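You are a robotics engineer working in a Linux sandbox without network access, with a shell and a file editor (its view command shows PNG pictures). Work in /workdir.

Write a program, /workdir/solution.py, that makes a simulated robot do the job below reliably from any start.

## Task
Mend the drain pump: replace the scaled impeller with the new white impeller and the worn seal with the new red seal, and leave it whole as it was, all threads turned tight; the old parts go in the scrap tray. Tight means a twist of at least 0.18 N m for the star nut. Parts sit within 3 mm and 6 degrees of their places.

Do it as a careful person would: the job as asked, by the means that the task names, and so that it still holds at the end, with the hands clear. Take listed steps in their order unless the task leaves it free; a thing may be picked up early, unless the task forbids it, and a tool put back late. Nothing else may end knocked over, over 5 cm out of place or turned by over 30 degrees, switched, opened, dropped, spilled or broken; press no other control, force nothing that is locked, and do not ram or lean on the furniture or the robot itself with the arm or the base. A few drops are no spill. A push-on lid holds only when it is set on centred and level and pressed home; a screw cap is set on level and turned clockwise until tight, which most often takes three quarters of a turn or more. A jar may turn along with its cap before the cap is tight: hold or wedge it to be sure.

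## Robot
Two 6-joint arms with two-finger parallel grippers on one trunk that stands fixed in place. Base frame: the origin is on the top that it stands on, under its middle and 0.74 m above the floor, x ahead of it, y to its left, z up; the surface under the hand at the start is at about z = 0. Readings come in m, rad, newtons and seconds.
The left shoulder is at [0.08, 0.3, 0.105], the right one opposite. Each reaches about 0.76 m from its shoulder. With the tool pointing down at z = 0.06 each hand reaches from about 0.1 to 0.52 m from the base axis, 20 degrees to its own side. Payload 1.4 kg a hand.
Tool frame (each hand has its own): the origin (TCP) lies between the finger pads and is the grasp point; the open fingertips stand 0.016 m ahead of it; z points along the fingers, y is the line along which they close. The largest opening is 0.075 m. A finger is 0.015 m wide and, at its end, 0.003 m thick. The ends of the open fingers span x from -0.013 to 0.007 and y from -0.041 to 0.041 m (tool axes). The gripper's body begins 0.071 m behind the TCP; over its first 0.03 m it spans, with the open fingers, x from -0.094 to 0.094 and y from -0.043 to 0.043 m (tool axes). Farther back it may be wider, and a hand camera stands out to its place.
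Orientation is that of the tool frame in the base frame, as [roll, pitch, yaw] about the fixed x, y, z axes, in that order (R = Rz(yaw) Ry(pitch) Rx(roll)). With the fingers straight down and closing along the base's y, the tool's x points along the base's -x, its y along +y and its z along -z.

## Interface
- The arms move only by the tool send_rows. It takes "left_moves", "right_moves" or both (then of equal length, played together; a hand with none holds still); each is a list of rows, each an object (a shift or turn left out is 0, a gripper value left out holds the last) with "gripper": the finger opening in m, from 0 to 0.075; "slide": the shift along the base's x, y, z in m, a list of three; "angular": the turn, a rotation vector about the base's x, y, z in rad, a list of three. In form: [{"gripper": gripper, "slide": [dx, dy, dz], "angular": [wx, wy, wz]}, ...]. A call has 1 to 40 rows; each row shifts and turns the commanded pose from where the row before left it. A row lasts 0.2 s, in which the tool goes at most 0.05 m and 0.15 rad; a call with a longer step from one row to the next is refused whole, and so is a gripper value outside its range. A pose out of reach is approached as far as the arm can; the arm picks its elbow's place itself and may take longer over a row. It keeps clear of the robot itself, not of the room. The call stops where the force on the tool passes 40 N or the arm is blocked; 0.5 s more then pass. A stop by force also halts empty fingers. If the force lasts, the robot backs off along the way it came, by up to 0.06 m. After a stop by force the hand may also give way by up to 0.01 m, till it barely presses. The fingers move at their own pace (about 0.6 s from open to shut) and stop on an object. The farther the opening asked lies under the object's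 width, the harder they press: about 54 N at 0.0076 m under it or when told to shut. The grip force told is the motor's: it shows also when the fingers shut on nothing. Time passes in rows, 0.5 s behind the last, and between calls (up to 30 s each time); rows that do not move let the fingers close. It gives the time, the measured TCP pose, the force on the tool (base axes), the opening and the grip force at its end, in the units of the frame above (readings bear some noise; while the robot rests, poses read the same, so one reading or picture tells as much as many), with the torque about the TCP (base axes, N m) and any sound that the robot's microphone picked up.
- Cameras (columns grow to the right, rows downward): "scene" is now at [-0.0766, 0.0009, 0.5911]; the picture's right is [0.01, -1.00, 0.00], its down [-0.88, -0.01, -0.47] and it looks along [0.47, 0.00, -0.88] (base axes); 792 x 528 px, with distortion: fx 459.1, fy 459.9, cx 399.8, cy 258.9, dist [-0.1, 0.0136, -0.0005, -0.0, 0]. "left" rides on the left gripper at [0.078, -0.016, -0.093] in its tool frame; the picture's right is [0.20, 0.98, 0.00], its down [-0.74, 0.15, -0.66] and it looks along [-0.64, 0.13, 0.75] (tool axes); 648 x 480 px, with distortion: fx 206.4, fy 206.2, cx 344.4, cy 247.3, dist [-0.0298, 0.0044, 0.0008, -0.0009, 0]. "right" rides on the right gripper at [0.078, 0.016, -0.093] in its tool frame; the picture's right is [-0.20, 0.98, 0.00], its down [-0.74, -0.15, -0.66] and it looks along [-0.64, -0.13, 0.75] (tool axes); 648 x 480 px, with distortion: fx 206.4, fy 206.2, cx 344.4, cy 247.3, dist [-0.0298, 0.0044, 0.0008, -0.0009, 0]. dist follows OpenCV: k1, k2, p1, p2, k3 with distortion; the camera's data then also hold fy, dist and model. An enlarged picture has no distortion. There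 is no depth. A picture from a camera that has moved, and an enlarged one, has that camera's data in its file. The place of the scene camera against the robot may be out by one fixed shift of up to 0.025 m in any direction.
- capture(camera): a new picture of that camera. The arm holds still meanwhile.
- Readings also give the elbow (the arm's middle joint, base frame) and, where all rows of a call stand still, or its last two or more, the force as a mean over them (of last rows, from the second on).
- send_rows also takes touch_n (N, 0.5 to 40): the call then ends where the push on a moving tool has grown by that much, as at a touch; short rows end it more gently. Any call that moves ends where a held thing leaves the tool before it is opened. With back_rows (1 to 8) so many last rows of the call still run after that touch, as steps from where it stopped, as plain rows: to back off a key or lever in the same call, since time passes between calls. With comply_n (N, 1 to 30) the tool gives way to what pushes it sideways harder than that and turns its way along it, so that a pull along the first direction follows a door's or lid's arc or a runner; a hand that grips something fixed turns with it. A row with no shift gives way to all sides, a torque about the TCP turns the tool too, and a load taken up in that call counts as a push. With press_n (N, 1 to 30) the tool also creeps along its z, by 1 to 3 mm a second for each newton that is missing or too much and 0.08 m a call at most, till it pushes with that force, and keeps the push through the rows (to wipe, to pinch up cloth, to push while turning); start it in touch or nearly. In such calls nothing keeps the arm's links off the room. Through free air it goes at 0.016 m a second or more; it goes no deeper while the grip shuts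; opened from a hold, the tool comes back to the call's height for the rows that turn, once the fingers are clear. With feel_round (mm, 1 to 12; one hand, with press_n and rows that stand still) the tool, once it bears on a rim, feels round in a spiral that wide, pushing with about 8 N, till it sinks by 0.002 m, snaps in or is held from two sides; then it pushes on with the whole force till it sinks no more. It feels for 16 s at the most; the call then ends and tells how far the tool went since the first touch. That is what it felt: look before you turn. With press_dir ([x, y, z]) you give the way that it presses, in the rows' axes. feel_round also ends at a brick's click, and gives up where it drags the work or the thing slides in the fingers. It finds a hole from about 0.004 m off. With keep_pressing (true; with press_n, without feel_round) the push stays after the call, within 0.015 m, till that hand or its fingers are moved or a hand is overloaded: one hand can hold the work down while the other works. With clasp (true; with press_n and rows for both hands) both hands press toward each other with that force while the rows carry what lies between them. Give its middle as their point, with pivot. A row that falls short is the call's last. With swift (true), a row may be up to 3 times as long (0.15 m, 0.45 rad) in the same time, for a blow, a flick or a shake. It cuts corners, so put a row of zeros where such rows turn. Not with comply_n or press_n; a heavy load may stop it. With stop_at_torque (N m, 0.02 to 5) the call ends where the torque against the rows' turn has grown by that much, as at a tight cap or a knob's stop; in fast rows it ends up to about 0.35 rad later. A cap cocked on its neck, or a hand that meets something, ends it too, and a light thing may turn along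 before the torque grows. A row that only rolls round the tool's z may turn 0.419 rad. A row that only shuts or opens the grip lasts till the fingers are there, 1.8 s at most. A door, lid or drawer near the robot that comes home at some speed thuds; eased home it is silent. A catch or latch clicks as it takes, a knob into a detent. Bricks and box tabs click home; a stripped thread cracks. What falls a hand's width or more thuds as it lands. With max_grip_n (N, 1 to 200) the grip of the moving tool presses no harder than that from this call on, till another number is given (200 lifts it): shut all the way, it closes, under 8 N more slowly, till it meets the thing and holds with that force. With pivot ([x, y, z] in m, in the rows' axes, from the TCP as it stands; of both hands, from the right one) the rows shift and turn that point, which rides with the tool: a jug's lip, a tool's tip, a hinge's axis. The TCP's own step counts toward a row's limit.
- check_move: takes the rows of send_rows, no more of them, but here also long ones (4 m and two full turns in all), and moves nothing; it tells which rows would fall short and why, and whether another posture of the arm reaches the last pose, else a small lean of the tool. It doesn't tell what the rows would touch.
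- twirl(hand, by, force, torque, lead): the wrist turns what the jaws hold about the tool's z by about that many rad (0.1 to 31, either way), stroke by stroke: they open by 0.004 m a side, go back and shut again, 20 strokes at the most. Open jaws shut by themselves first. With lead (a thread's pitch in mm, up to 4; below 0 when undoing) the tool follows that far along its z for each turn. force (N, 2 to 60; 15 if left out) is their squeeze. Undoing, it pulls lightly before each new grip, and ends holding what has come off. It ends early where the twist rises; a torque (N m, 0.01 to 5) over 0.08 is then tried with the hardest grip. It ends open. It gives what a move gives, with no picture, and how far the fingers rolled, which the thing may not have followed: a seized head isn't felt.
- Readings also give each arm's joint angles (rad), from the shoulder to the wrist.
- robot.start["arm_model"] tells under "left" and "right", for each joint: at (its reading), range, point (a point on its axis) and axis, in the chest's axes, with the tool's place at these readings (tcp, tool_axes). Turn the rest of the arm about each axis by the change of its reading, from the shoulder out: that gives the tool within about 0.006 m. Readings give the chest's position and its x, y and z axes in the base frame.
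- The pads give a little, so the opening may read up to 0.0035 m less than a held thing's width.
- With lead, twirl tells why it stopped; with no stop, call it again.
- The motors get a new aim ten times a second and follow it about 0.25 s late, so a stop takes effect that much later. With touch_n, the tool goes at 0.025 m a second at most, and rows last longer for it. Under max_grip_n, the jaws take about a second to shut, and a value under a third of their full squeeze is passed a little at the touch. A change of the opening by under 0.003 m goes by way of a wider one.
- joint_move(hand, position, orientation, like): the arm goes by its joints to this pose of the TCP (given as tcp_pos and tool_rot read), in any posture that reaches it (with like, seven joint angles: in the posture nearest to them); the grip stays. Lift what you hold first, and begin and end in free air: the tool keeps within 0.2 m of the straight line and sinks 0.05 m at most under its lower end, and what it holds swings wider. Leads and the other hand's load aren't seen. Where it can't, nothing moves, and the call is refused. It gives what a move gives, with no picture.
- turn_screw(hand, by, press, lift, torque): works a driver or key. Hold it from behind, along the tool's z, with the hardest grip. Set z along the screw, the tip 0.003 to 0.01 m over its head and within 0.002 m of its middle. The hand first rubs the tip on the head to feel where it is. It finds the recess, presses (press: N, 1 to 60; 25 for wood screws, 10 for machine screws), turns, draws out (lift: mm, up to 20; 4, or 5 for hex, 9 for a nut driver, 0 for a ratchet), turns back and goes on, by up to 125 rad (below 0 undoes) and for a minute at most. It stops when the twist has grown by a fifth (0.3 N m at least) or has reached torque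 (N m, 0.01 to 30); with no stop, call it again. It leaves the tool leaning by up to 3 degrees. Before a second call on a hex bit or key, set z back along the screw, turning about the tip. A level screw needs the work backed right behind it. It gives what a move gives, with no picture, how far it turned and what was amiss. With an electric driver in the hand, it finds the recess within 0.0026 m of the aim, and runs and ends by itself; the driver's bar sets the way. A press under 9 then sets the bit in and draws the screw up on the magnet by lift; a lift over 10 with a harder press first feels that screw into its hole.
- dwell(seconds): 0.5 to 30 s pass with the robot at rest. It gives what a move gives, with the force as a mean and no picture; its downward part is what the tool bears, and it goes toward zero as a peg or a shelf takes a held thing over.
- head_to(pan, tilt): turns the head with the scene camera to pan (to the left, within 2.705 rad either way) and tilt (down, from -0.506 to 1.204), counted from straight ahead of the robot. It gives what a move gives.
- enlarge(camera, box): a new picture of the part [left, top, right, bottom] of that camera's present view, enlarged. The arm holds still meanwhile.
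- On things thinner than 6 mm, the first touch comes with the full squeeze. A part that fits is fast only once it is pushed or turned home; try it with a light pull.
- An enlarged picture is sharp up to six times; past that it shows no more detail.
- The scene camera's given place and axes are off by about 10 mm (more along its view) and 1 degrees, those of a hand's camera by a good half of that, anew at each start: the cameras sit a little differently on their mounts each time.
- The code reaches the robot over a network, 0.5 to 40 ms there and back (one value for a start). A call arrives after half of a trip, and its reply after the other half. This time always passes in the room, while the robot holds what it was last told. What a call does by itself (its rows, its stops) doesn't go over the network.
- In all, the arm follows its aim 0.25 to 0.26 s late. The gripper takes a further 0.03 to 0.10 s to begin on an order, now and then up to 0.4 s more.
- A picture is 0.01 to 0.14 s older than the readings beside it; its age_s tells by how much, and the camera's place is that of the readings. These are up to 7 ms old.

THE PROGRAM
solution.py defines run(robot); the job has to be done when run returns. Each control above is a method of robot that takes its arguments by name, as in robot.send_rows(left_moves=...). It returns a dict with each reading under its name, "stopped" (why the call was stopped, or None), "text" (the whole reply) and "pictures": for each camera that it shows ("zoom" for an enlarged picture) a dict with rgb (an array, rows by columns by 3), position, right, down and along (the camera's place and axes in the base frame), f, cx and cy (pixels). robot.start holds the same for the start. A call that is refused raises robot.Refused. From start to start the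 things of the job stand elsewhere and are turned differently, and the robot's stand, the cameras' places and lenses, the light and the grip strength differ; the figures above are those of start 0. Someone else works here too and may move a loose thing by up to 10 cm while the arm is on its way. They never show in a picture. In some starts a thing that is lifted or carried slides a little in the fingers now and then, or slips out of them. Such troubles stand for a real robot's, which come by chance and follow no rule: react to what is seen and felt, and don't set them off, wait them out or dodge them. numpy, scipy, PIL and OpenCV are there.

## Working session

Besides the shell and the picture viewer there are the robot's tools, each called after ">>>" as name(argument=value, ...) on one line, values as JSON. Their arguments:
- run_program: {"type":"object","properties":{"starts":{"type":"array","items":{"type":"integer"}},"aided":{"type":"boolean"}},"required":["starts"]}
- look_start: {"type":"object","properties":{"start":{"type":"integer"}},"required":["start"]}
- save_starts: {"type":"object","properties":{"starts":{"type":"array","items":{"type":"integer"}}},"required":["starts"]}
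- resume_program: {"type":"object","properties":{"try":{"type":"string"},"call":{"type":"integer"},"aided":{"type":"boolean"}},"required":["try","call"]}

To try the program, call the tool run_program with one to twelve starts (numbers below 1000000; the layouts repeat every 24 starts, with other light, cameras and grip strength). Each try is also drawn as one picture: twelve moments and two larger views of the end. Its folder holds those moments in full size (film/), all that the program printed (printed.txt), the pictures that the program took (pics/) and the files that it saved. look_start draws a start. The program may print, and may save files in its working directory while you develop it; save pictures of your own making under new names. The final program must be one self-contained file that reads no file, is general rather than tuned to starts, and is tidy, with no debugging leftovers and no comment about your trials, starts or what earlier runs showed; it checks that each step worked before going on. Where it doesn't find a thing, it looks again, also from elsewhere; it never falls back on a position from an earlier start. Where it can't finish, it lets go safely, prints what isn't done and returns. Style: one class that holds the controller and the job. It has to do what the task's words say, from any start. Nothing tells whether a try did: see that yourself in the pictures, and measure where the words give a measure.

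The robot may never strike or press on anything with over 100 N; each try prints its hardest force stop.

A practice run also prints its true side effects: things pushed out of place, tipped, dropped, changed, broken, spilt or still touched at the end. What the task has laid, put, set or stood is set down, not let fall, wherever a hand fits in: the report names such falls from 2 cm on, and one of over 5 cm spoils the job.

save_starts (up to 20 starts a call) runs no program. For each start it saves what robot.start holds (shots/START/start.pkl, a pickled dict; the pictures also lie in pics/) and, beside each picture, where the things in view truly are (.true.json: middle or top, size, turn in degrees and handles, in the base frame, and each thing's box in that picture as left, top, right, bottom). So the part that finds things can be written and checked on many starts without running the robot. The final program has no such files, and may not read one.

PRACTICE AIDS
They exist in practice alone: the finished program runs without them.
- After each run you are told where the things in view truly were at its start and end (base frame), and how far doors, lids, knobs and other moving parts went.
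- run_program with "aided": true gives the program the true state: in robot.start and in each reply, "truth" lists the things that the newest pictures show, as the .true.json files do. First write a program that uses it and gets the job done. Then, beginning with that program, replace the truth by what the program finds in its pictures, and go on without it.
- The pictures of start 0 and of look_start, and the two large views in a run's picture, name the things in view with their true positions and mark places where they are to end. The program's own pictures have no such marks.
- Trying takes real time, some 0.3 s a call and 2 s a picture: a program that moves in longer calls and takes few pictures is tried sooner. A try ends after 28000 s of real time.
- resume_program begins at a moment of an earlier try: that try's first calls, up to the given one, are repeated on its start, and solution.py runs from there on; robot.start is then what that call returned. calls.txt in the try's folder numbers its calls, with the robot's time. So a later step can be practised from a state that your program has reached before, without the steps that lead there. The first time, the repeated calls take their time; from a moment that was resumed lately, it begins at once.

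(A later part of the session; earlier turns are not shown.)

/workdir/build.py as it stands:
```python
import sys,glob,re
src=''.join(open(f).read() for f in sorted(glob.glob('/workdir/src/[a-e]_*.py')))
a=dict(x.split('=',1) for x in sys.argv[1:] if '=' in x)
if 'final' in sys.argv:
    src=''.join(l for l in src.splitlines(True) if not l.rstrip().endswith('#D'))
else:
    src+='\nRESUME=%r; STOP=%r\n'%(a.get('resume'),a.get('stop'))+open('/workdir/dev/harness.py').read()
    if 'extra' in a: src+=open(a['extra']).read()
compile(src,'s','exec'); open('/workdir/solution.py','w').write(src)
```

```bash
cd /workdir; sed -n 400,780p src/e_job.py; cat dev/u2.py
```

```text
        for outward in (0.0, 0.9):
            self.travel(self.perch(self.main, outward, 200))
            views.append(self.picture(self.main, tag="sweep"))
        for view in views:
            self.map_table(view)
        self.search(["white impeller", "red seal", "scrap tray"], (view for some in (views, self.views()) for view in some))
        self.map_tall_things()

    def map_tall_things(self):
        """Whatever is neither table nor a known low thing counts as tall; keeps signed distances from its border."""
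        cells = patch(MAP_X, MAP_Y, 0)[:, :2]
        known = (np.abs(cells[:, 0] - 50) < 70) & (np.abs(np.abs(cells[:, 1]) - 300) < 115)
        for where, radius in [(pose(), 90), (self.pump, 135), (self.where["scrap tray"], 115),
                              (self.where["red seal"], 45), (self.where["white impeller"], 40)]:
            known |= np.linalg.norm(cells - where[:2, 3], axis=1) < radius
        rest = (~self.free & ~known.reshape(self.free.shape) & (MAP_X > -20)[:, None]).astype(np.uint8)
        tall = cv2.morphologyEx(rest, cv2.MORPH_OPEN, cv2.getStructuringElement(cv2.MORPH_ELLIPSE, (23, 23)))
        self.tall = CELL * (cv2.distanceTransform(1 - tall, cv2.DIST_L2, 5) - cv2.distanceTransform(tall, cv2.DIST_L2, 5))

    # ------------------------------------------------------------ planning

    def on_map(self, grid, points):
        return sample(grid, ((points[..., 1::-1] - (MAP_Y[0], MAP_X[0])) / CELL))[..., 0]

    def merit(self, hand, tool, name, rise):
        """How good a tool pose is for handling a part: in reach up to rise above it, and clear of all else."""
        room = self.room(hand, tool)
        room = min(room, self.room(hand, raised(tool, rise))) if room > 0.05 else room
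        if room < 0.05:
            return -np.inf
        points = apply(tool, gripper_points(PARTS[name][0]["opening"]))
        things = [(PARTS[other][0]["solids"], where) for other, where in self.where.items() if other != name]
        gaps = [distance_to(apply(inverse(where), points), solids) for solids, where in things + [(PUMP["solids"], self.pump)]
                if np.linalg.norm(where[:2, 3] - tool[:2, 3]) < 230]
        outside = self.on_map(self.tall, points)
        gaps += [distance_to(points, STAND_SOLIDS) - 10, np.maximum(outside, (points[:, 2] - 95 + 1.5 * outside) / 1.8)]
        gap = np.min(gaps, axis=0)
        crowding = np.log1p(np.exp((8 - gap.clip(-20)) / 4).sum())
        return -4 * crowding + 3 * min(gap.min(), 0) - 1.5 * abs(wrist_of(self.arms[hand], tool)[2]) - 20 * max(0, 0.15 - room)

    def placings(self, hand, name, grasp, goal, rise, any_yaw=False):
        """The ways to bring a part, held thus, to a goal: (merit, tool pose), best first."""
        period = PARTS[name][0]["period"]
        yaws = np.arange(0, 6.2, period if period > 2 and not any_yaw else 0.17)
        tools = [goal @ upright((0, 0, 0), yaw) @ inverse(grasp) for yaw in yaws]
        ways = [(self.merit(hand, tool, name, rise), tool) for tool in tools if abs(wrist_of(self.arms[hand], tool)[2]) < 2.1]
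        return sorted((way for way in ways if np.isfinite(way[0])), key=lambda way: -way[0])

    def rise_for(self, name, at_pump):
        return PARTS[name][0]["entry"] + 8 if at_pump else 30

    def plan_grip(self, name, hands, goal):
        """The hand and tool pose to take a part with, such that it can then be brought to goal (None: anywhere)."""
        part, where, options = PARTS[name][0], self.where[name], []
        rise = self.rise_for(name, name in self.fitted)
        for hand in hands:
            for tilt in (0.0,) if part is NUT else (0.0, 0.1, 0.2, 0.3, 0.4):
                ways = None
                for roll in np.linspace(-2, 2, 25):
                    tool = grip_pose(part, where, bearing(self.arms[hand], where[:3, 3]) + roll, tilt)
                    merit = self.merit(hand, tool, name, rise) - 25 * tilt - 2 * (hand != self.hand)
                    if np.isfinite(merit) and goal is None:
                        options.append((merit, hand, [tool]))
                    elif np.isfinite(merit):
                        if ways is None or part["period"] > 2:
                            ways = self.placings(hand, name, inverse(tool) @ where, goal, self.rise_for(name, name not in self.fitted))
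                        options += [(merit + more, hand, [tool, end]) for more, end in ways[:1]]
        for merit, hand, stops in sorted(options, key=lambda option: -option[0])[:30]:
            if self.allowed(hand, stops[:1]):
                self.note("plan", name, hand, "%.1f" % merit, [wrist_of(self.arms[hand], stop) for stop in stops])  #D
                return hand, stops[0]
        raise RuntimeError(f"the {name} is out of reach")

    def parking_places(self, name):
        """Free places on the table for the held part: (its pose there, tool pose), best first."""
        part, arm = PARTS[name][0], self.arms[self.hand]
        free = self.free.copy()
        cells = patch(MAP_X, MAP_Y, 0)
        for other, where in self.where.items():
            if other != name and other not in self.fitted and "body" in PARTS[other][0]:
                body = apply(where, PARTS[other][0]["body"])[:, 1::-1]
                corners = cv2.convexHull(np.rint((body - (MAP_Y[0], MAP_X[0])) / CELL).astype(np.int32))
                free &= cv2.fillConvexPoly(np.zeros(free.shape, np.uint8), corners, 1) == 0
        space = CELL * cv2.distanceTransform(free.astype(np.uint8), cv2.DIST_L2, 5)
        spots = patch(MAP_X[::3], MAP_Y[::3], 0)
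        reach = np.linalg.norm(spots[:, :2] - arm["points"][0, :2], axis=1)
        spots, reach = (values[(reach > 170) & (reach < 410) & (spots[:, 0] > 60)] for values in (spots, reach))
        options = []
        for yaw in np.arange(0, 6.2, 0.5) if part["period"] > 2 else [0.0]:
            gap = self.on_map(space, spots[:, None] + spun(part["body"], [yaw])).min(1)
            away = np.linalg.norm(spots - self.pump[:3, 3], axis=1)
            score = np.minimum(gap, 30) + 0.2 * np.minimum(gap, 45) - 0.03 * away - 0.04 * np.abs(reach - 280)
            options += [(score[k], spots[k], yaw) for k in np.argsort(-score)[:200] if gap[k] > 10]
        places, tried = [], []
        for score, spot, yaw in sorted(options, key=lambda option: -option[0]):
            if len(places) < 12 and all(np.linalg.norm(spot - s) > 25 or abs(yaw - y) > 0.6 for s, y in tried):
                tried.append((spot, yaw))
                where = upright(spot, yaw)
                ways = self.placings(self.hand, name, self.grasp, where, 30)
                places += [(score + merit, tool @ self.grasp, tool) for merit, tool in ways[:1]]
        return [place[1:] for place in sorted(places, key=lambda place: -place[0])]

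    # ------------------------------------------------------------ taking and putting

    def correct(self, have, want):
        """Move the hand by what lies between a measured pose and the wanted one."""
        self.move(want @ inverse(have) @ self.aim())

    def take_from_pump(self, name, goal):
        part = PARTS[name][0]
        hand, tool = self.plan_grip(name, HANDS if goal is not None else [self.main], goal)
        self.use(hand)
        self.travel(raised(tool, 30), part["opening"])
        self.look_at_pump()
        self.move(tool)
        have = self.look_at_pump()["camera"] @ self.eye[hand]
        if np.linalg.norm(have[:3, 3] - tool[:3, 3]) > 2:
            self.correct(have, tool)
        self.squeeze(name)
        self.lift_off(name, self.rise_for(name, True))

    def lift_off(self, name, rise):
        """Raise the gripped part clear of where it sat and see that it has come along."""
        self.held, self.grasp = name, inverse(self.tool()) @ self.where[name]
        if name in self.fitted:
            self.fitted.remove(name)
        self.move(raised(self.aim(), rise), 4)
        self.check_held()

    def check_held(self):
        part = PARTS[self.held][0]
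        self.sight_held(self.close_up(self.hand, apply(self.eye[self.hand] @ self.grasp, self.extent(part)), "held"))

    def extent(self, part):
        return np.vstack([part["curves"][:, :3], part["rims"][:, :3]])

    def relocate(self, name):
        """Find a loose thing again from above; tells whether it is still about where it was."""
        old = self.where[name]
        merit, where = self.spot(self.picture(self.hand, tag="spot"), name, old[:2, 3], (140, 140))
        self.note("relocate", name, merit, None if where is None else where[:3, 3] - old[:3, 3])  #D
        if merit < 0.3:
            self.search([name], self.views())
            return False
        self.where[name] = where
        return np.linalg.norm(where[:2, 3] - old[:2, 3]) < 20 and abs(yaw_of(nearest_turn(PARTS[name][0], old, where) @ inverse(where))) < 0.3

    def take_from_table(self, name):
        part, seat = PARTS[name]
        for _ in range(4):
            hand, tool = self.plan_grip(name, HANDS if not part["period"] else [self.main], self.pump @ seat)
            self.use(hand)
            planned = self.where[name]
            self.travel(raised(tool, 70), part["opening"])
            if self.relocate(name):
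                break
        else:
            raise LookupError(f"the {name} does not stay in one place")
        grasp = inverse(tool) @ planned
        for height in (30, 0):
            self.move(self.eased(hand, raised(nearest_turn(part, self.where[name], planned) @ inverse(grasp), height)))
            view = self.look_at(apply(self.where[name], self.extent(part)), "pick")
            seen, share = self.sight_part(view, name, self.where[name], (5, 4, 0.015), 24)
            self.note("pick q%.2f" % share, twist_of(inverse(self.where[name]) @ seen) * [1, 1, 1, 57, 57, 57])  #D
            if share < 0.45:
                raise LookupError(f"the {name} is not where it was")
            self.where[name] = upright(seen[:3, 3], yaw_of(seen))
        want = nearest_turn(part, self.where[name], planned) @ inverse(grasp)
        if np.linalg.norm(want[:3, 3] - self.tool()[:3, 3]) > 1.5:
            self.correct(self.tool(), want)
        self.squeeze(name)
        self.lift_off(name, 30)

    def set_down(self, tool):
        """Lower the held part until it stands, let go and draw back."""
        name = self.held
        self.move(raised(tool, 6))
        for depth in (6, 12, 18):
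            self.move(raised(tool, -depth), 3)
            lag = self.tool()[2, 3] - self.aim()[2, 3]
            if lag > 3.5:
                break
        self.note("set down", name, depth, "lag %.1f" % lag, self.reading[self.hand + "_ft_force"])  #D
        self.move(raised(self.aim(), lag - 1))
        self.where[name] = self.tool() @ self.grasp
        self.release(PARTS[name][0]["opening"])
        self.move(raised(self.aim(), 30))

    def park(self):
        name = self.held
        part = PARTS[name][0]
        for where, tool in self.parking_places(name):
            if not self.allowed(self.hand, [tool]):
                continue
            self.note("park", name, where[:3, 3], wrist_of(self.arms[self.hand], tool))  #D
            self.travel(raised(tool, 60))
            view = self.look_at(apply(where, around(np.abs(part["body"][:, :2]).max() + 30, 0, 8)), "park")
            self.sight_held(view)
            self.set_down(nearest_turn(part, where, tool @ self.grasp) @ inverse(self.grasp))
            view = self.look_at(apply(self.where[name], self.extent(part)), "parked")
            seen, share = self.sight_part(view, name, self.where[name], (5, 4, 0.015), 24)
            self.note("parked q%.2f" % share, seen[:3, 3])  #D
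            if share > 0.45:
                self.where[name] = upright(seen[:3, 3], yaw_of(seen))
            return
        raise RuntimeError(f"there is no free place for the {name}")

    def tray_place(self, name):
        return self.where["scrap tray"] @ pose((30 if name == "worn seal" else -35, 0, 4))

    def scrap(self):
        name = self.held
        for _ in range(3):
            ways = self.placings(self.hand, name, self.grasp, self.tray_place(name), 30)
            tool = next((tool for _, tool in ways[:12] if self.allowed(self.hand, [tool])), None)
            if tool is None:
                raise RuntimeError("the scrap tray is out of reach")
            self.travel(raised(tool, 110))
            before = self.tray_place(name)
            if self.relocate("scrap tray"):
                self.where["scrap tray"] = nearest_turn(TRAY, self.where["scrap tray"], before)
                tool = pose(self.tray_place(name)[:3, 3] - before[:3, 3]) @ tool
                self.move(raised(tool, 30), 15)
                return self.set_down(tool)
        raise RuntimeError("the scrap tray does not stay in one place")

    def off_seat(self, name, seen):
        """How far a part is from its seat: sideways, upward, and the larger of its lean and its wrong turn."""
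        gap = twist_of(inverse(nearest_turn(PARTS[name][0], self.pump @ PARTS[name][1], seen)) @ seen)
        return np.linalg.norm(gap[:2]), gap[2], max(np.linalg.norm(gap[3:5]), abs(gap[5]))

    def line_up(self, height, within):
        """Bring the held part over its seat, by what the pictures show."""
        name = self.held
        part, seat = PARTS[name]
        for attempt in range(7):
            seen = self.sight_held(self.look_at_pump("align"))
            aside, above, askew = self.off_seat(name, seen)
            self.note("line up %.1f" % height, twist_of(inverse(nearest_turn(part, self.pump @ seat, seen)) @ seen) * [1, 1, 1, 57, 57, 57])  #D
            if aside < within * (1 + 0.2 * attempt) and abs(above - height) < 2.5 and askew < 0.015 + 0.003 * attempt:
                break
            self.correct(seen, raised(nearest_turn(part, self.pump @ seat, seen), height))
        return above

    def insert(self, depth):
        """Lower the held part onto the pump until it is no more than depth above its seat."""
        name = self.held
        part, seat = PARTS[name]
        ways = self.placings(self.hand, name, self.grasp, self.pump @ seat, self.rise_for(name, True))
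        if part is NUT:
            ways = [(0, self.on_stud(name, 0, STROKE))]
        if not ways:
            raise RuntimeError(f"the {name} cannot be brought to the pump")
        self.travel(raised(ways[0][1], part["entry"] + 8))
        for _ in range(4):
            above = self.line_up(part["entry"] + 3, 0.7)
            self.move(raised(self.aim(), depth - above - 5), 2)
            for attempt in range(3):
                seen = self.sight_held(self.look_at_pump("seated"))
                aside, above, askew = self.off_seat(name, seen)
                self.note("inserted", name, "aside %.1f above %.1f askew %.1f" % (aside, above, askew * 57), self.reading[self.hand + "_ft_force"])  #D
                if above < depth + 1 and aside < 2:
                    return
                if attempt < 2:
                    self.wiggle(3 + 2 * attempt)
            self.move(raised(self.aim(), self.tool()[2, 3] - self.aim()[2, 3] + part["entry"] + 4 - above), 4)
        raise LookupError(f"the {name} does not go home")

    def wiggle(self, radius):
        """Circle the hand, pressing as it is, so that a part which has caught on an edge slips in."""
        aim = self.aim()
        angles = np.linspace(0, 4 * np.pi, 25)
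        sizes = radius * np.sin(angles / 4)
        self.play([pose((r * np.cos(a), r * np.sin(a), 0)) @ aim @ upright((0, 0, 0), 0.008 * r * np.sin(1.5 * a))
                   for a, r in zip(angles, sizes)])

    def fit(self):
        """Put the held part into its seat, let go and see that it stays there."""
        name = self.held
        part, seat = PARTS[name]
        self.insert(0)
        self.move(pose(self.tool()[:3, 3] - (0, 0, 1), self.aim()[:3, :3]))
        self.release(part["opening"])
        self.fitted.append(name)
        self.where[name] = self.pump @ seat
        self.move(raised(self.aim(), 30))
        seen, share = self.sight_part(self.look_at_pump("fitted"), name, self.where[name], (3, 3, 0.05))
        aside, above, askew = self.off_seat(name, seen)
        self.note("fitted", name, "q%.2f aside %.1f above %.1f askew %.1f" % (share, aside, above, askew * 57))  #D

    # ------------------------------------------------------------ the nuts

    def on_stud(self, name, height, roll):
        """The tool round a nut that is height above its seat."""
        position = (self.pump @ PARTS[name][1])[:3, 3] + (0, 0, NUT["grip"] + height)
        return tool_at(self.arms[self.hand], position, (0, 0, roll))

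    def swing(self, name, height, first, last, count, lead=0.0):
        return [self.on_stud(name, height + lead * (roll - first) / (2 * np.pi), roll)
                for roll in np.linspace(first, last, count + 1)[1:]]

    def pull_frees(self, name, height, roll):
        """Pull lightly at the gripped nut; it stays up if it is off the thread."""
        before = self.tool()[2, 3]
        self.move(self.on_stud(name, height + 9, roll), 3)
        self.note("pull %.1f" % (self.tool()[2, 3] - before), self.reading[self.hand + "_ft_force"])  #D
        if self.tool()[2, 3] - before > 4.5:
            return True
        self.move(self.on_stud(name, height, roll), 3)
        return False

    def unscrew(self, name):
        self.use(self.main)
        self.travel(self.on_stud(name, 30, -STROKE), NUT["opening"])
        self.look_at_pump()
        self.move(self.on_stud(name, 0, -STROKE))
        self.look_at_pump()
        self.move(self.on_stud(name, 0, -STROKE))
        height = 0.0
        for stroke in range(24):
            self.squeeze(name)
            self.play(self.swing(name, height, -STROKE, STROKE, 10 if stroke else 20, PITCH), swift=True)
            height = min(height + PITCH * STROKE / np.pi, 7.0)
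            if stroke >= 8 and self.pull_frees(name, height, STROKE):
                self.where[name] = self.tool() @ pose((0, 0, NUT["grip"]), DOWN)
                return self.lift_off(name, 8)
            self.play([36] + self.swing(name, height, STROKE, -STROKE, 10), swift=True)
        raise RuntimeError(f"the {name} does not come off")

    def screw_on(self):
        name = self.held
        self.insert(6.5)
        height = self.tool()[2, 3] - self.on_stud(name, 0, 0)[2, 3]
        self.note("start height %.1f" % height)  #D
        self.held = None
        self.fitted.append(name)
        self.where[name] = self.pump @ PARTS[name][1]
        height = 6.5
        for stroke in range(16):
            self.squeeze(name)
            stopped = self.play(self.swing(name, height - 2, STROKE, -STROKE, 30, PITCH), stop_at_torque=0.3)
            self.note("stroke", stroke, stopped, "roll %.2f" % wrist_of(self.arms[self.hand], self.tool())[2], self.reading[self.hand + "_ft_force"], self.reading[self.hand + "_moment"], self.reading["text"].split("\n")[-1][:100])  #D
            height = max(height - PITCH * STROKE / np.pi, 0)
            roll = wrist_of(self.arms[self.hand], self.aim())[2]
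            self.play([36] + self.swing(name, height, roll, STROKE, 11), swift=True)
            seen, share = self.sight_part(self.look_at_pump("nut"), name, raised(self.where[name], height), (0.5, 3, 0.03))
            self.note("nut q%.2f" % share, self.off_seat(name, seen))  #D
            if stopped and height < 2:
                break
        self.move(raised(self.aim(), 30))

    # ------------------------------------------------------------ the whole job

    def steps(self):
        yield "look the bench over", self.survey
        for name in NUTS:
            yield f"take off the {name}", lambda: (self.unscrew(name), self.park())
        for name in ("clamp ring", "housing"):
            yield f"take off the {name}", lambda: (self.take_from_pump(name, None), self.park())
        for name in ("worn seal", "scaled impeller"):
            yield f"scrap the {name}", lambda: (self.take_from_pump(name, self.tray_place(name)), self.scrap())
        for name in ("white impeller", "red seal", "housing", "clamp ring"):
            yield f"fit the {name}", lambda: (self.take_from_table(name), self.fit())
        for name in NUTS:
            yield f"tighten the {name}", lambda: (self.take_from_table(name), self.screw_on())
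        yield "clear the hands", self.rest

    def work(self):
        for label, step in self.steps():
            if self.skip(label):  #D
                continue  #D
            step()


def run(robot):
    PumpRepair(robot).work()
import json,glob,pickle,os,sys,time
from PIL import Image
for f in sorted(glob.glob('/workdir/src/[a-d]_*.py')): exec(compile(open(f).read(),f,'exec'))
np.set_printoptions(suppress=True,precision=2,linewidth=170)
def loadpic(f):
    p=json.load(open(f[:-4]+'.json')); p['rgb']=np.array(Image.open(f).convert('RGB')); return p
def loadrun(d,*tags):
    d='/workdir/runs/'+d if not d.startswith('/') else d
    L=pickle.load(open(d+'/log.pkl','rb')); fs=[f for f in sorted(glob.glob(d+'/pics/*.png')) if not os.path.basename(f).startswith('000')]
    out=[]
    for l,f in zip([l for l in L if l['pics']],fs):
        l['file']=f; l['n']=int(os.path.basename(f).split('_')[0])
        if not tags or l['tag'] in tags or l['n'] in tags: out.append(l)
    return out
def mm(T): T=T.copy(); T[:3,3]*=1e3; return T
def toolT(l,h): s=l['state']; return pose(np.array(s[h+'_tcp_pos'])*1e3,Rotation.from_euler('xyz',s[h+'_tool_rot']).as_matrix())
def draw(v,items,sc=1,gam=.75):
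    im=cv2.resize((255*(v['rgb']/255)**gam).astype(np.uint8),None,fx=sc,fy=sc,interpolation=cv2.INTER_CUBIC if sc>1 else cv2.INTER_AREA)
    for it in items:
        e=visible_edges(v,it[0],it[1],it[2] if len(it)>2 else ())
        if not len(e): continue
        uv,n=drawn(v,e,it[1]); off,w=nearest_edges(v,uv,n,2)
        for p,o,ww in zip(uv,off,w):
            cv2.circle(im,tuple(np.round(((p+.5)*sc-.5)*16).astype(int)),14,(0,255,0) if ww>0 and abs(o)<1.2 else (255,0,0),-1,cv2.LINE_AA,4)
    return im
def sheet(ims,cols,out='/workdir/v/a.png'):
    h=max(i.shape[0] for i in ims);w=max(i.shape[1] for i in ims)
    W=np.zeros((h*((len(ims)+cols-1)//cols),w*cols,3),np.uint8)
    for k,i in enumerate(ims): W[k//cols*h:k//cols*h+i.shape[0],k%cols*w:k%cols*w+i.shape[1]]=i
    Image.fromarray(W).save(out)
def bundle(obs,fn,g,names,reaches=(5,4,4,3,3,3,2,2,2),prior=2.0):
    g=dict(g); g0=dict(g); K=len(names)
    for o in obs: o.setdefault('M0',o['M'])
    for reach in reaches:
        A=np.eye(K)/prior**2; b=-np.array([g[n]-g0[n] for n in names])/prior**2; keep=[]; stat={}
        m=fn(g); ms=[fn({**g,n:g[n]+1e-4}) for n in names]
        for o in obs:
            v,M=o['v'],o['M']; eye=inverse(M)[:3,3]; E=edges_from(m,eye); V=visible_edges(v,m,M,o['others'])
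            ok=(E[:,None]==V[None]).all(2).any(1) if len(V) else np.zeros(len(E),bool)
            if ok.sum()<8: keep.append(None); continue
            Es=[edges_from(x,eye) for x in ms]
            if any(len(x)!=len(E) for x in Es): keep.append(None); continue
            dP=np.stack([(x-E)[ok,:3]/1e-4 for x in Es],-1)
            P=E[ok,:3]; uv,n=drawn(v,E[ok],M); off,w=nearest_edges(v,uv,n,reach); Pc=apply(M,P)
            gg=v['f']/Pc[:,2:]*np.c_[n,-(n*Pc[:,:2]).sum(1)/Pc[:,2]]@M[:3,:3]
            J=np.c_[gg,np.cross(P,gg)]; Jg=np.einsum('ni,nik->nk',gg,dP); ww=w/(1+(off/(.35*reach))**2)**2
            W0=np.diag(1/np.square(o['sig']))
            Hpp=J.T@(J*ww[:,None])+W0; Hpg=J.T@(Jg*ww[:,None]); bp=J.T@(ww*off)-W0@twist_of(inverse(o['M0'])@M)
            X=np.linalg.solve(Hpp,np.c_[Hpg,bp])
            A+=Jg.T@(Jg*ww[:,None])-Hpg.T@X[:,:K]; b+=Jg.T@(ww*off)-Hpg.T@X[:,K]; keep.append(X)
            good=(w>0)&(np.abs(off)<1.2); o['q']=good.mean()
        dg=np.linalg.solve(A,b)
        for n,d in zip(names,dg): g[n]+=d
        for o,X in zip(obs,keep):
            if X is not None: o['M']=o['M']@twist(X[:,K]-X[:,:K]@dg)
    print(', '.join('%s=%.2f'%(n,g[n]) for n in names)); print('q',np.round([o.get('q',0) for o in obs],2))
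    return g
```

```bash
cd /workdir; python3 - <<'E'
import json,glob
for s in (0,1,20):
    f=glob.glob(f'shots/{s}/pics/*scene*.true.json')[0]
    t=json.load(open(f))
    t=t if isinstance(t,list) else t.get('things',t)
    for x in t: print(s,{k:v for k,v in x.items() if k in('name','middle','top','turn_deg','turn')})
E
python3 build.py
```

```text
0 {'name': 'white impeller'}
0 {'name': 'red seal'}
0 {'name': 'pump housing'}
0 {'name': 'clamp ring'}
0 {'name': 'star nut'}
0 {'name': 'star nut'}
0 {'name': 'star nut'}
0 {'name': 'worn seal'}
0 {'name': 'scrap', 'top': [0.262, 0.326, 0.004]}
0 {'name': 'scrap tray'}
0 {'name': 'spares block'}
0 {'name': 'bench meter'}
0 {'name': 'second bench meter range knob'}
0 {'name': 'pump leaflet'}
1 {'name': 'white impeller'}
1 {'name': 'red seal'}
1 {'name': 'pump housing'}
1 {'name': 'clamp ring'}
1 {'name': 'star nut'}
1 {'name': 'star nut'}
1 {'name': 'star nut'}
1 {'name': 'scrap', 'top': [0.236, 0.103, 0.004]}
1 {'name': 'spares block'}
1 {'name': 'pump leaflet'}
1 {'name': 'scrap tray'}
1 {'name': 'bench meter'}
1 {'name': 'second bench meter range knob'}
20 {'name': 'white impeller'}
20 {'name': 'red seal'}
20 {'name': 'pump housing'}
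20 {'name': 'clamp ring'}
20 {'name': 'star nut'}
20 {'name': 'star nut'}
20 {'name': 'star nut'}
20 {'name': 'scrap', 'top': [0.135, 0.499, 0.004]}
20 {'name': 'second bench meter range knob'}
20 {'name': 'bench meter'}
20 {'name': 'pump leaflet'}
20 {'name': 'spares block'}
20 {'name': 'scrap tray'}
20 {'name': 'notebook'}
```

>>> run_program(starts=[0,1,20])

```text
start 0: the program ran to its end; ended at 587 s after 320 calls; force stops 0; side effects: none; picture: runs/012_start0/film.png
truly, at the start (base frame, m): white impeller middle [0.254, -0.384, 0.027], turned 33.0 degrees; red seal middle [0.315, -0.257, 0.021], turned -66.0 degrees; pump housing middle [0.167, 0.0, 0.091], turned -90.0 degrees; clamp ring middle [0.2, 0.0, 0.097], turned -90.0 degrees; star nut middle [0.243, 0.0, 0.105], turned -90.0 degrees; star nut middle [0.156, 0.05, 0.105], turned -90.0 degrees; star nut middle [0.156, -0.05, 0.105], turned -90.0 degrees; worn seal middle [0.185, 0.0, 0.058], turned -90.0 degrees; scrap top [0.262, 0.326, 0.004], turned -112.0 degrees; scrap tray middle [0.262, 0.326, 0.015], turned -112.0 degrees; spares block middle [0.302, -0.228, 0.011], turned -66.0 degrees; bench meter middle [0.49, -0.46, 0.045], turned -90.0 degrees; second bench meter range knob middle [0.363, -0.521, 0.05], turned to 0.0 degrees (shut 0.0, open 180.0); pump leaflet middle [0.486, 0.123, 0.133], turned -83.0 degrees
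truly, at the end (base frame, m): pump housing middle [0.166, 0.0, 0.092], turned -90.0 degrees; clamp ring middle [0.167, -0.498, 0.009], turned 174.0 degrees; star nut middle [0.198, -0.143, 0.013], turned -111.0 degrees; star nut middle [0.319, -0.096, 0.013], turned 161.0 degrees; star nut middle [0.381, -0.181, 0.013], turned -151.0 degrees; scaled impeller middle [0.246, 0.301, 0.031], turned -22.0 degrees; worn seal middle [0.273, 0.357, 0.007], turned -72.0 degrees; scrap top [0.26, 0.33, 0.004], turned -112.0 degrees; second bench meter range knob middle [0.363, -0.521, 0.05], turned to 0.0 degrees (shut 0.0, open 180.0); bench meter middle [0.49, -0.46, 0.045], turned -90.0 degrees; spares block middle [0.302, -0.228, 0.011], turned -66.0 degrees; scrap tray middle [0.26, 0.33, 0.015], turned -112.0 degrees; notebook middle [0.505, -0.744, 0.007], turned -95.0 degrees; door lock middle [0.135, -0.895, 0.01], turned -82.0 degrees
truly, parts that move: second bench meter range knob turns from 0 (shut) to 180 (open) degrees: 0 at the start, 0 to 0 on the way, 0 at the end
solution.py", line 1324, in work
    step()
    ~~~~^^
  File "solution.py", line 1315, in <lambda>
    yield f"fit the {name}", lambda: (self.take_from_table(name), self.fit())
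                                      ~~~~~~~~~~~~~~~~~~~~^^^^^^
  File "solution.py", line 1118, in take_from_table
    raise LookupError(f"the {name} is not where it was")
LookupError: the clamp ring is not where it was

start 1: the program ran to its end; ended at 1029 s after 506 calls; force stops 0; side effects: none; picture: runs/012_start1/film.png
truly, at the start (base frame, m): white impeller middle [0.279, -0.328, 0.027], turned 86.0 degrees; red seal middle [0.188, -0.499, 0.021], turned -57.0 degrees; pump housing middle [0.167, -0.15, 0.091], turned -90.0 degrees; clamp ring middle [0.2, -0.15, 0.097], turned -90.0 degrees; star nut middle [0.243, -0.15, 0.105], turned -90.0 degrees; star nut middle [0.156, -0.1, 0.105], turned -90.0 degrees; star nut middle [0.156, -0.2, 0.105], turned -90.0 degrees; scrap top [0.236, 0.103, 0.004], turned -79.0 degrees; spares block middle [0.17, -0.472, 0.011], turned -57.0 degrees; pump leaflet middle [0.45, -0.07, 0.133], turned -94.0 degrees; scrap tray middle [0.236, 0.103, 0.015], turned -79.0 degrees; bench meter middle [0.49, -0.61, 0.045], turned -90.0 degrees; second bench meter range knob middle [0.363, -0.671, 0.05], turned to 0.0 degrees (shut 0.0, open 180.0)
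truly, at the end (base frame, m): red seal middle [0.185, -0.151, 0.058], turned 1.0 degrees; pump housing middle [0.167, -0.15, 0.091], turned -90.0 degrees; clamp ring middle [0.2, -0.15, 0.097], turned -90.0 degrees; star nut middle [0.243, -0.15, 0.105], turned 6.0 degrees; star nut middle [0.156, -0.1, 0.105], turned 6.0 degrees; star nut middle [0.156, -0.2, 0.105], turned -2.0 degrees; scaled impeller middle [0.242, 0.068, 0.031], turned -76.0 degrees; worn seal middle [0.233, 0.134, 0.007], turned -115.0 degrees; scrap top [0.236, 0.103, 0.004], turned -79.0 degrees; spares block middle [0.17, -0.472, 0.011], turned -57.0 degrees; second bench meter range knob middle [0.363, -0.671, 0.05], turned to 0.0 degrees (shut 0.0, open 180.0); bench meter middle [0.49, -0.61, 0.045], turned -90.0 degrees; scrap tray middle [0.236, 0.103, 0.015], turned -79.0 degrees
truly, parts that move: second bench meter range knob turns from 0 (shut) to 180 (open) degrees: 0 at the start, 0 to 0 on the way, 0 at the end

start 20: the program ran to its end; ended at 635 s after 364 calls; force stops 0; side effects: dp volute is still touched; picture: runs/012_start20/film.png
truly, at the start (base frame, m): white impeller middle [0.276, 0.155, 0.027], turned -97.0 degrees; red seal middle [0.168, -0.179, 0.021], turned -87.0 degrees; pump housing middle [0.167, 0.15, 0.091], turned -90.0 degrees; clamp ring middle [0.2, 0.15, 0.097], turned -90.0 degrees; star nut middle [0.243, 0.15, 0.105], turned -90.0 degrees; star nut middle [0.156, 0.2, 0.105], turned -90.0 degrees; star nut middle [0.156, 0.1, 0.105], turned -90.0 degrees; scrap top [0.135, 0.499, 0.004], turned -60.0 degrees; second bench meter range knob middle [0.363, -0.371, 0.05], turned to 0.0 degrees (shut 0.0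, open 180.0); bench meter middle [0.49, -0.31, 0.045], turned -90.0 degrees; pump leaflet middle [0.454, 0.129, 0.133], turned -97.0 degrees; spares block middle [0.166, -0.147, 0.011], turned -87.0 degrees; scrap tray middle [0.135, 0.499, 0.015], turned -60.0 degrees; notebook middle [0.505, -0.594, 0.007], turned -95.0 degrees
truly, at the end (base frame, m): white impeller middle [0.185, 0.151, 0.053], turned -161.0 degrees; red seal middle [0.185, 0.15, 0.059], turned -55.0 degrees; pump housing middle [0.167, 0.144, 0.111], turned -67.0 degrees; clamp ring middle [0.303, 0.452, 0.009], turned 14.0 degrees; star nut middle [0.322, 0.274, 0.013], turned -50.0 degrees; star nut middle [0.204, 0.009, 0.013], turned -156.0 degrees; star nut middle [0.332, 0.355, 0.013], turned -11.0 degrees; scaled impeller middle [0.151, 0.47, 0.031], turned 20.0 degrees; worn seal middle [0.12, 0.524, 0.007], turned -10.0 degrees; second bench meter range knob middle [0.363, -0.371, 0.05], turned to 0.0 degrees (shut 0.0, open 180.0); pump leaflet middle [0.457, 0.128, 0.133], turned -98.0 degrees; door lock middle [0.135, -0.745, 0.01], turned -82.0 degrees; spares block middle [0.166, -0.147, 0.011], turned -87.0 degrees; notebook middle [0.505, -0.594, 0.007], turned -95.0 degrees; bench meter middle [0.49, -0.31, 0.045], turned -90.0 degrees; scrap tray middle [0.13, 0.5, 0.015], turned -60.0 degrees
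truly, parts that move: second bench meter range knob turns from 0 (shut) to 180 (open) degrees: 0 at the start, 0 to 0 on the way, 0 at the end
py", line 1315, in <lambda>
    yield f"fit the {name}", lambda: (self.take_from_table(name), self.fit())
                                                                  ~~~~~~~~^^
  File "solution.py", line 1233, in fit
    self.insert(0)
    ~~~~~~~~~~~^^^
  File "solution.py", line 1219, in insert
    raise LookupError(f"the {name} does not go home")
LookupError: the housing does not go home
```

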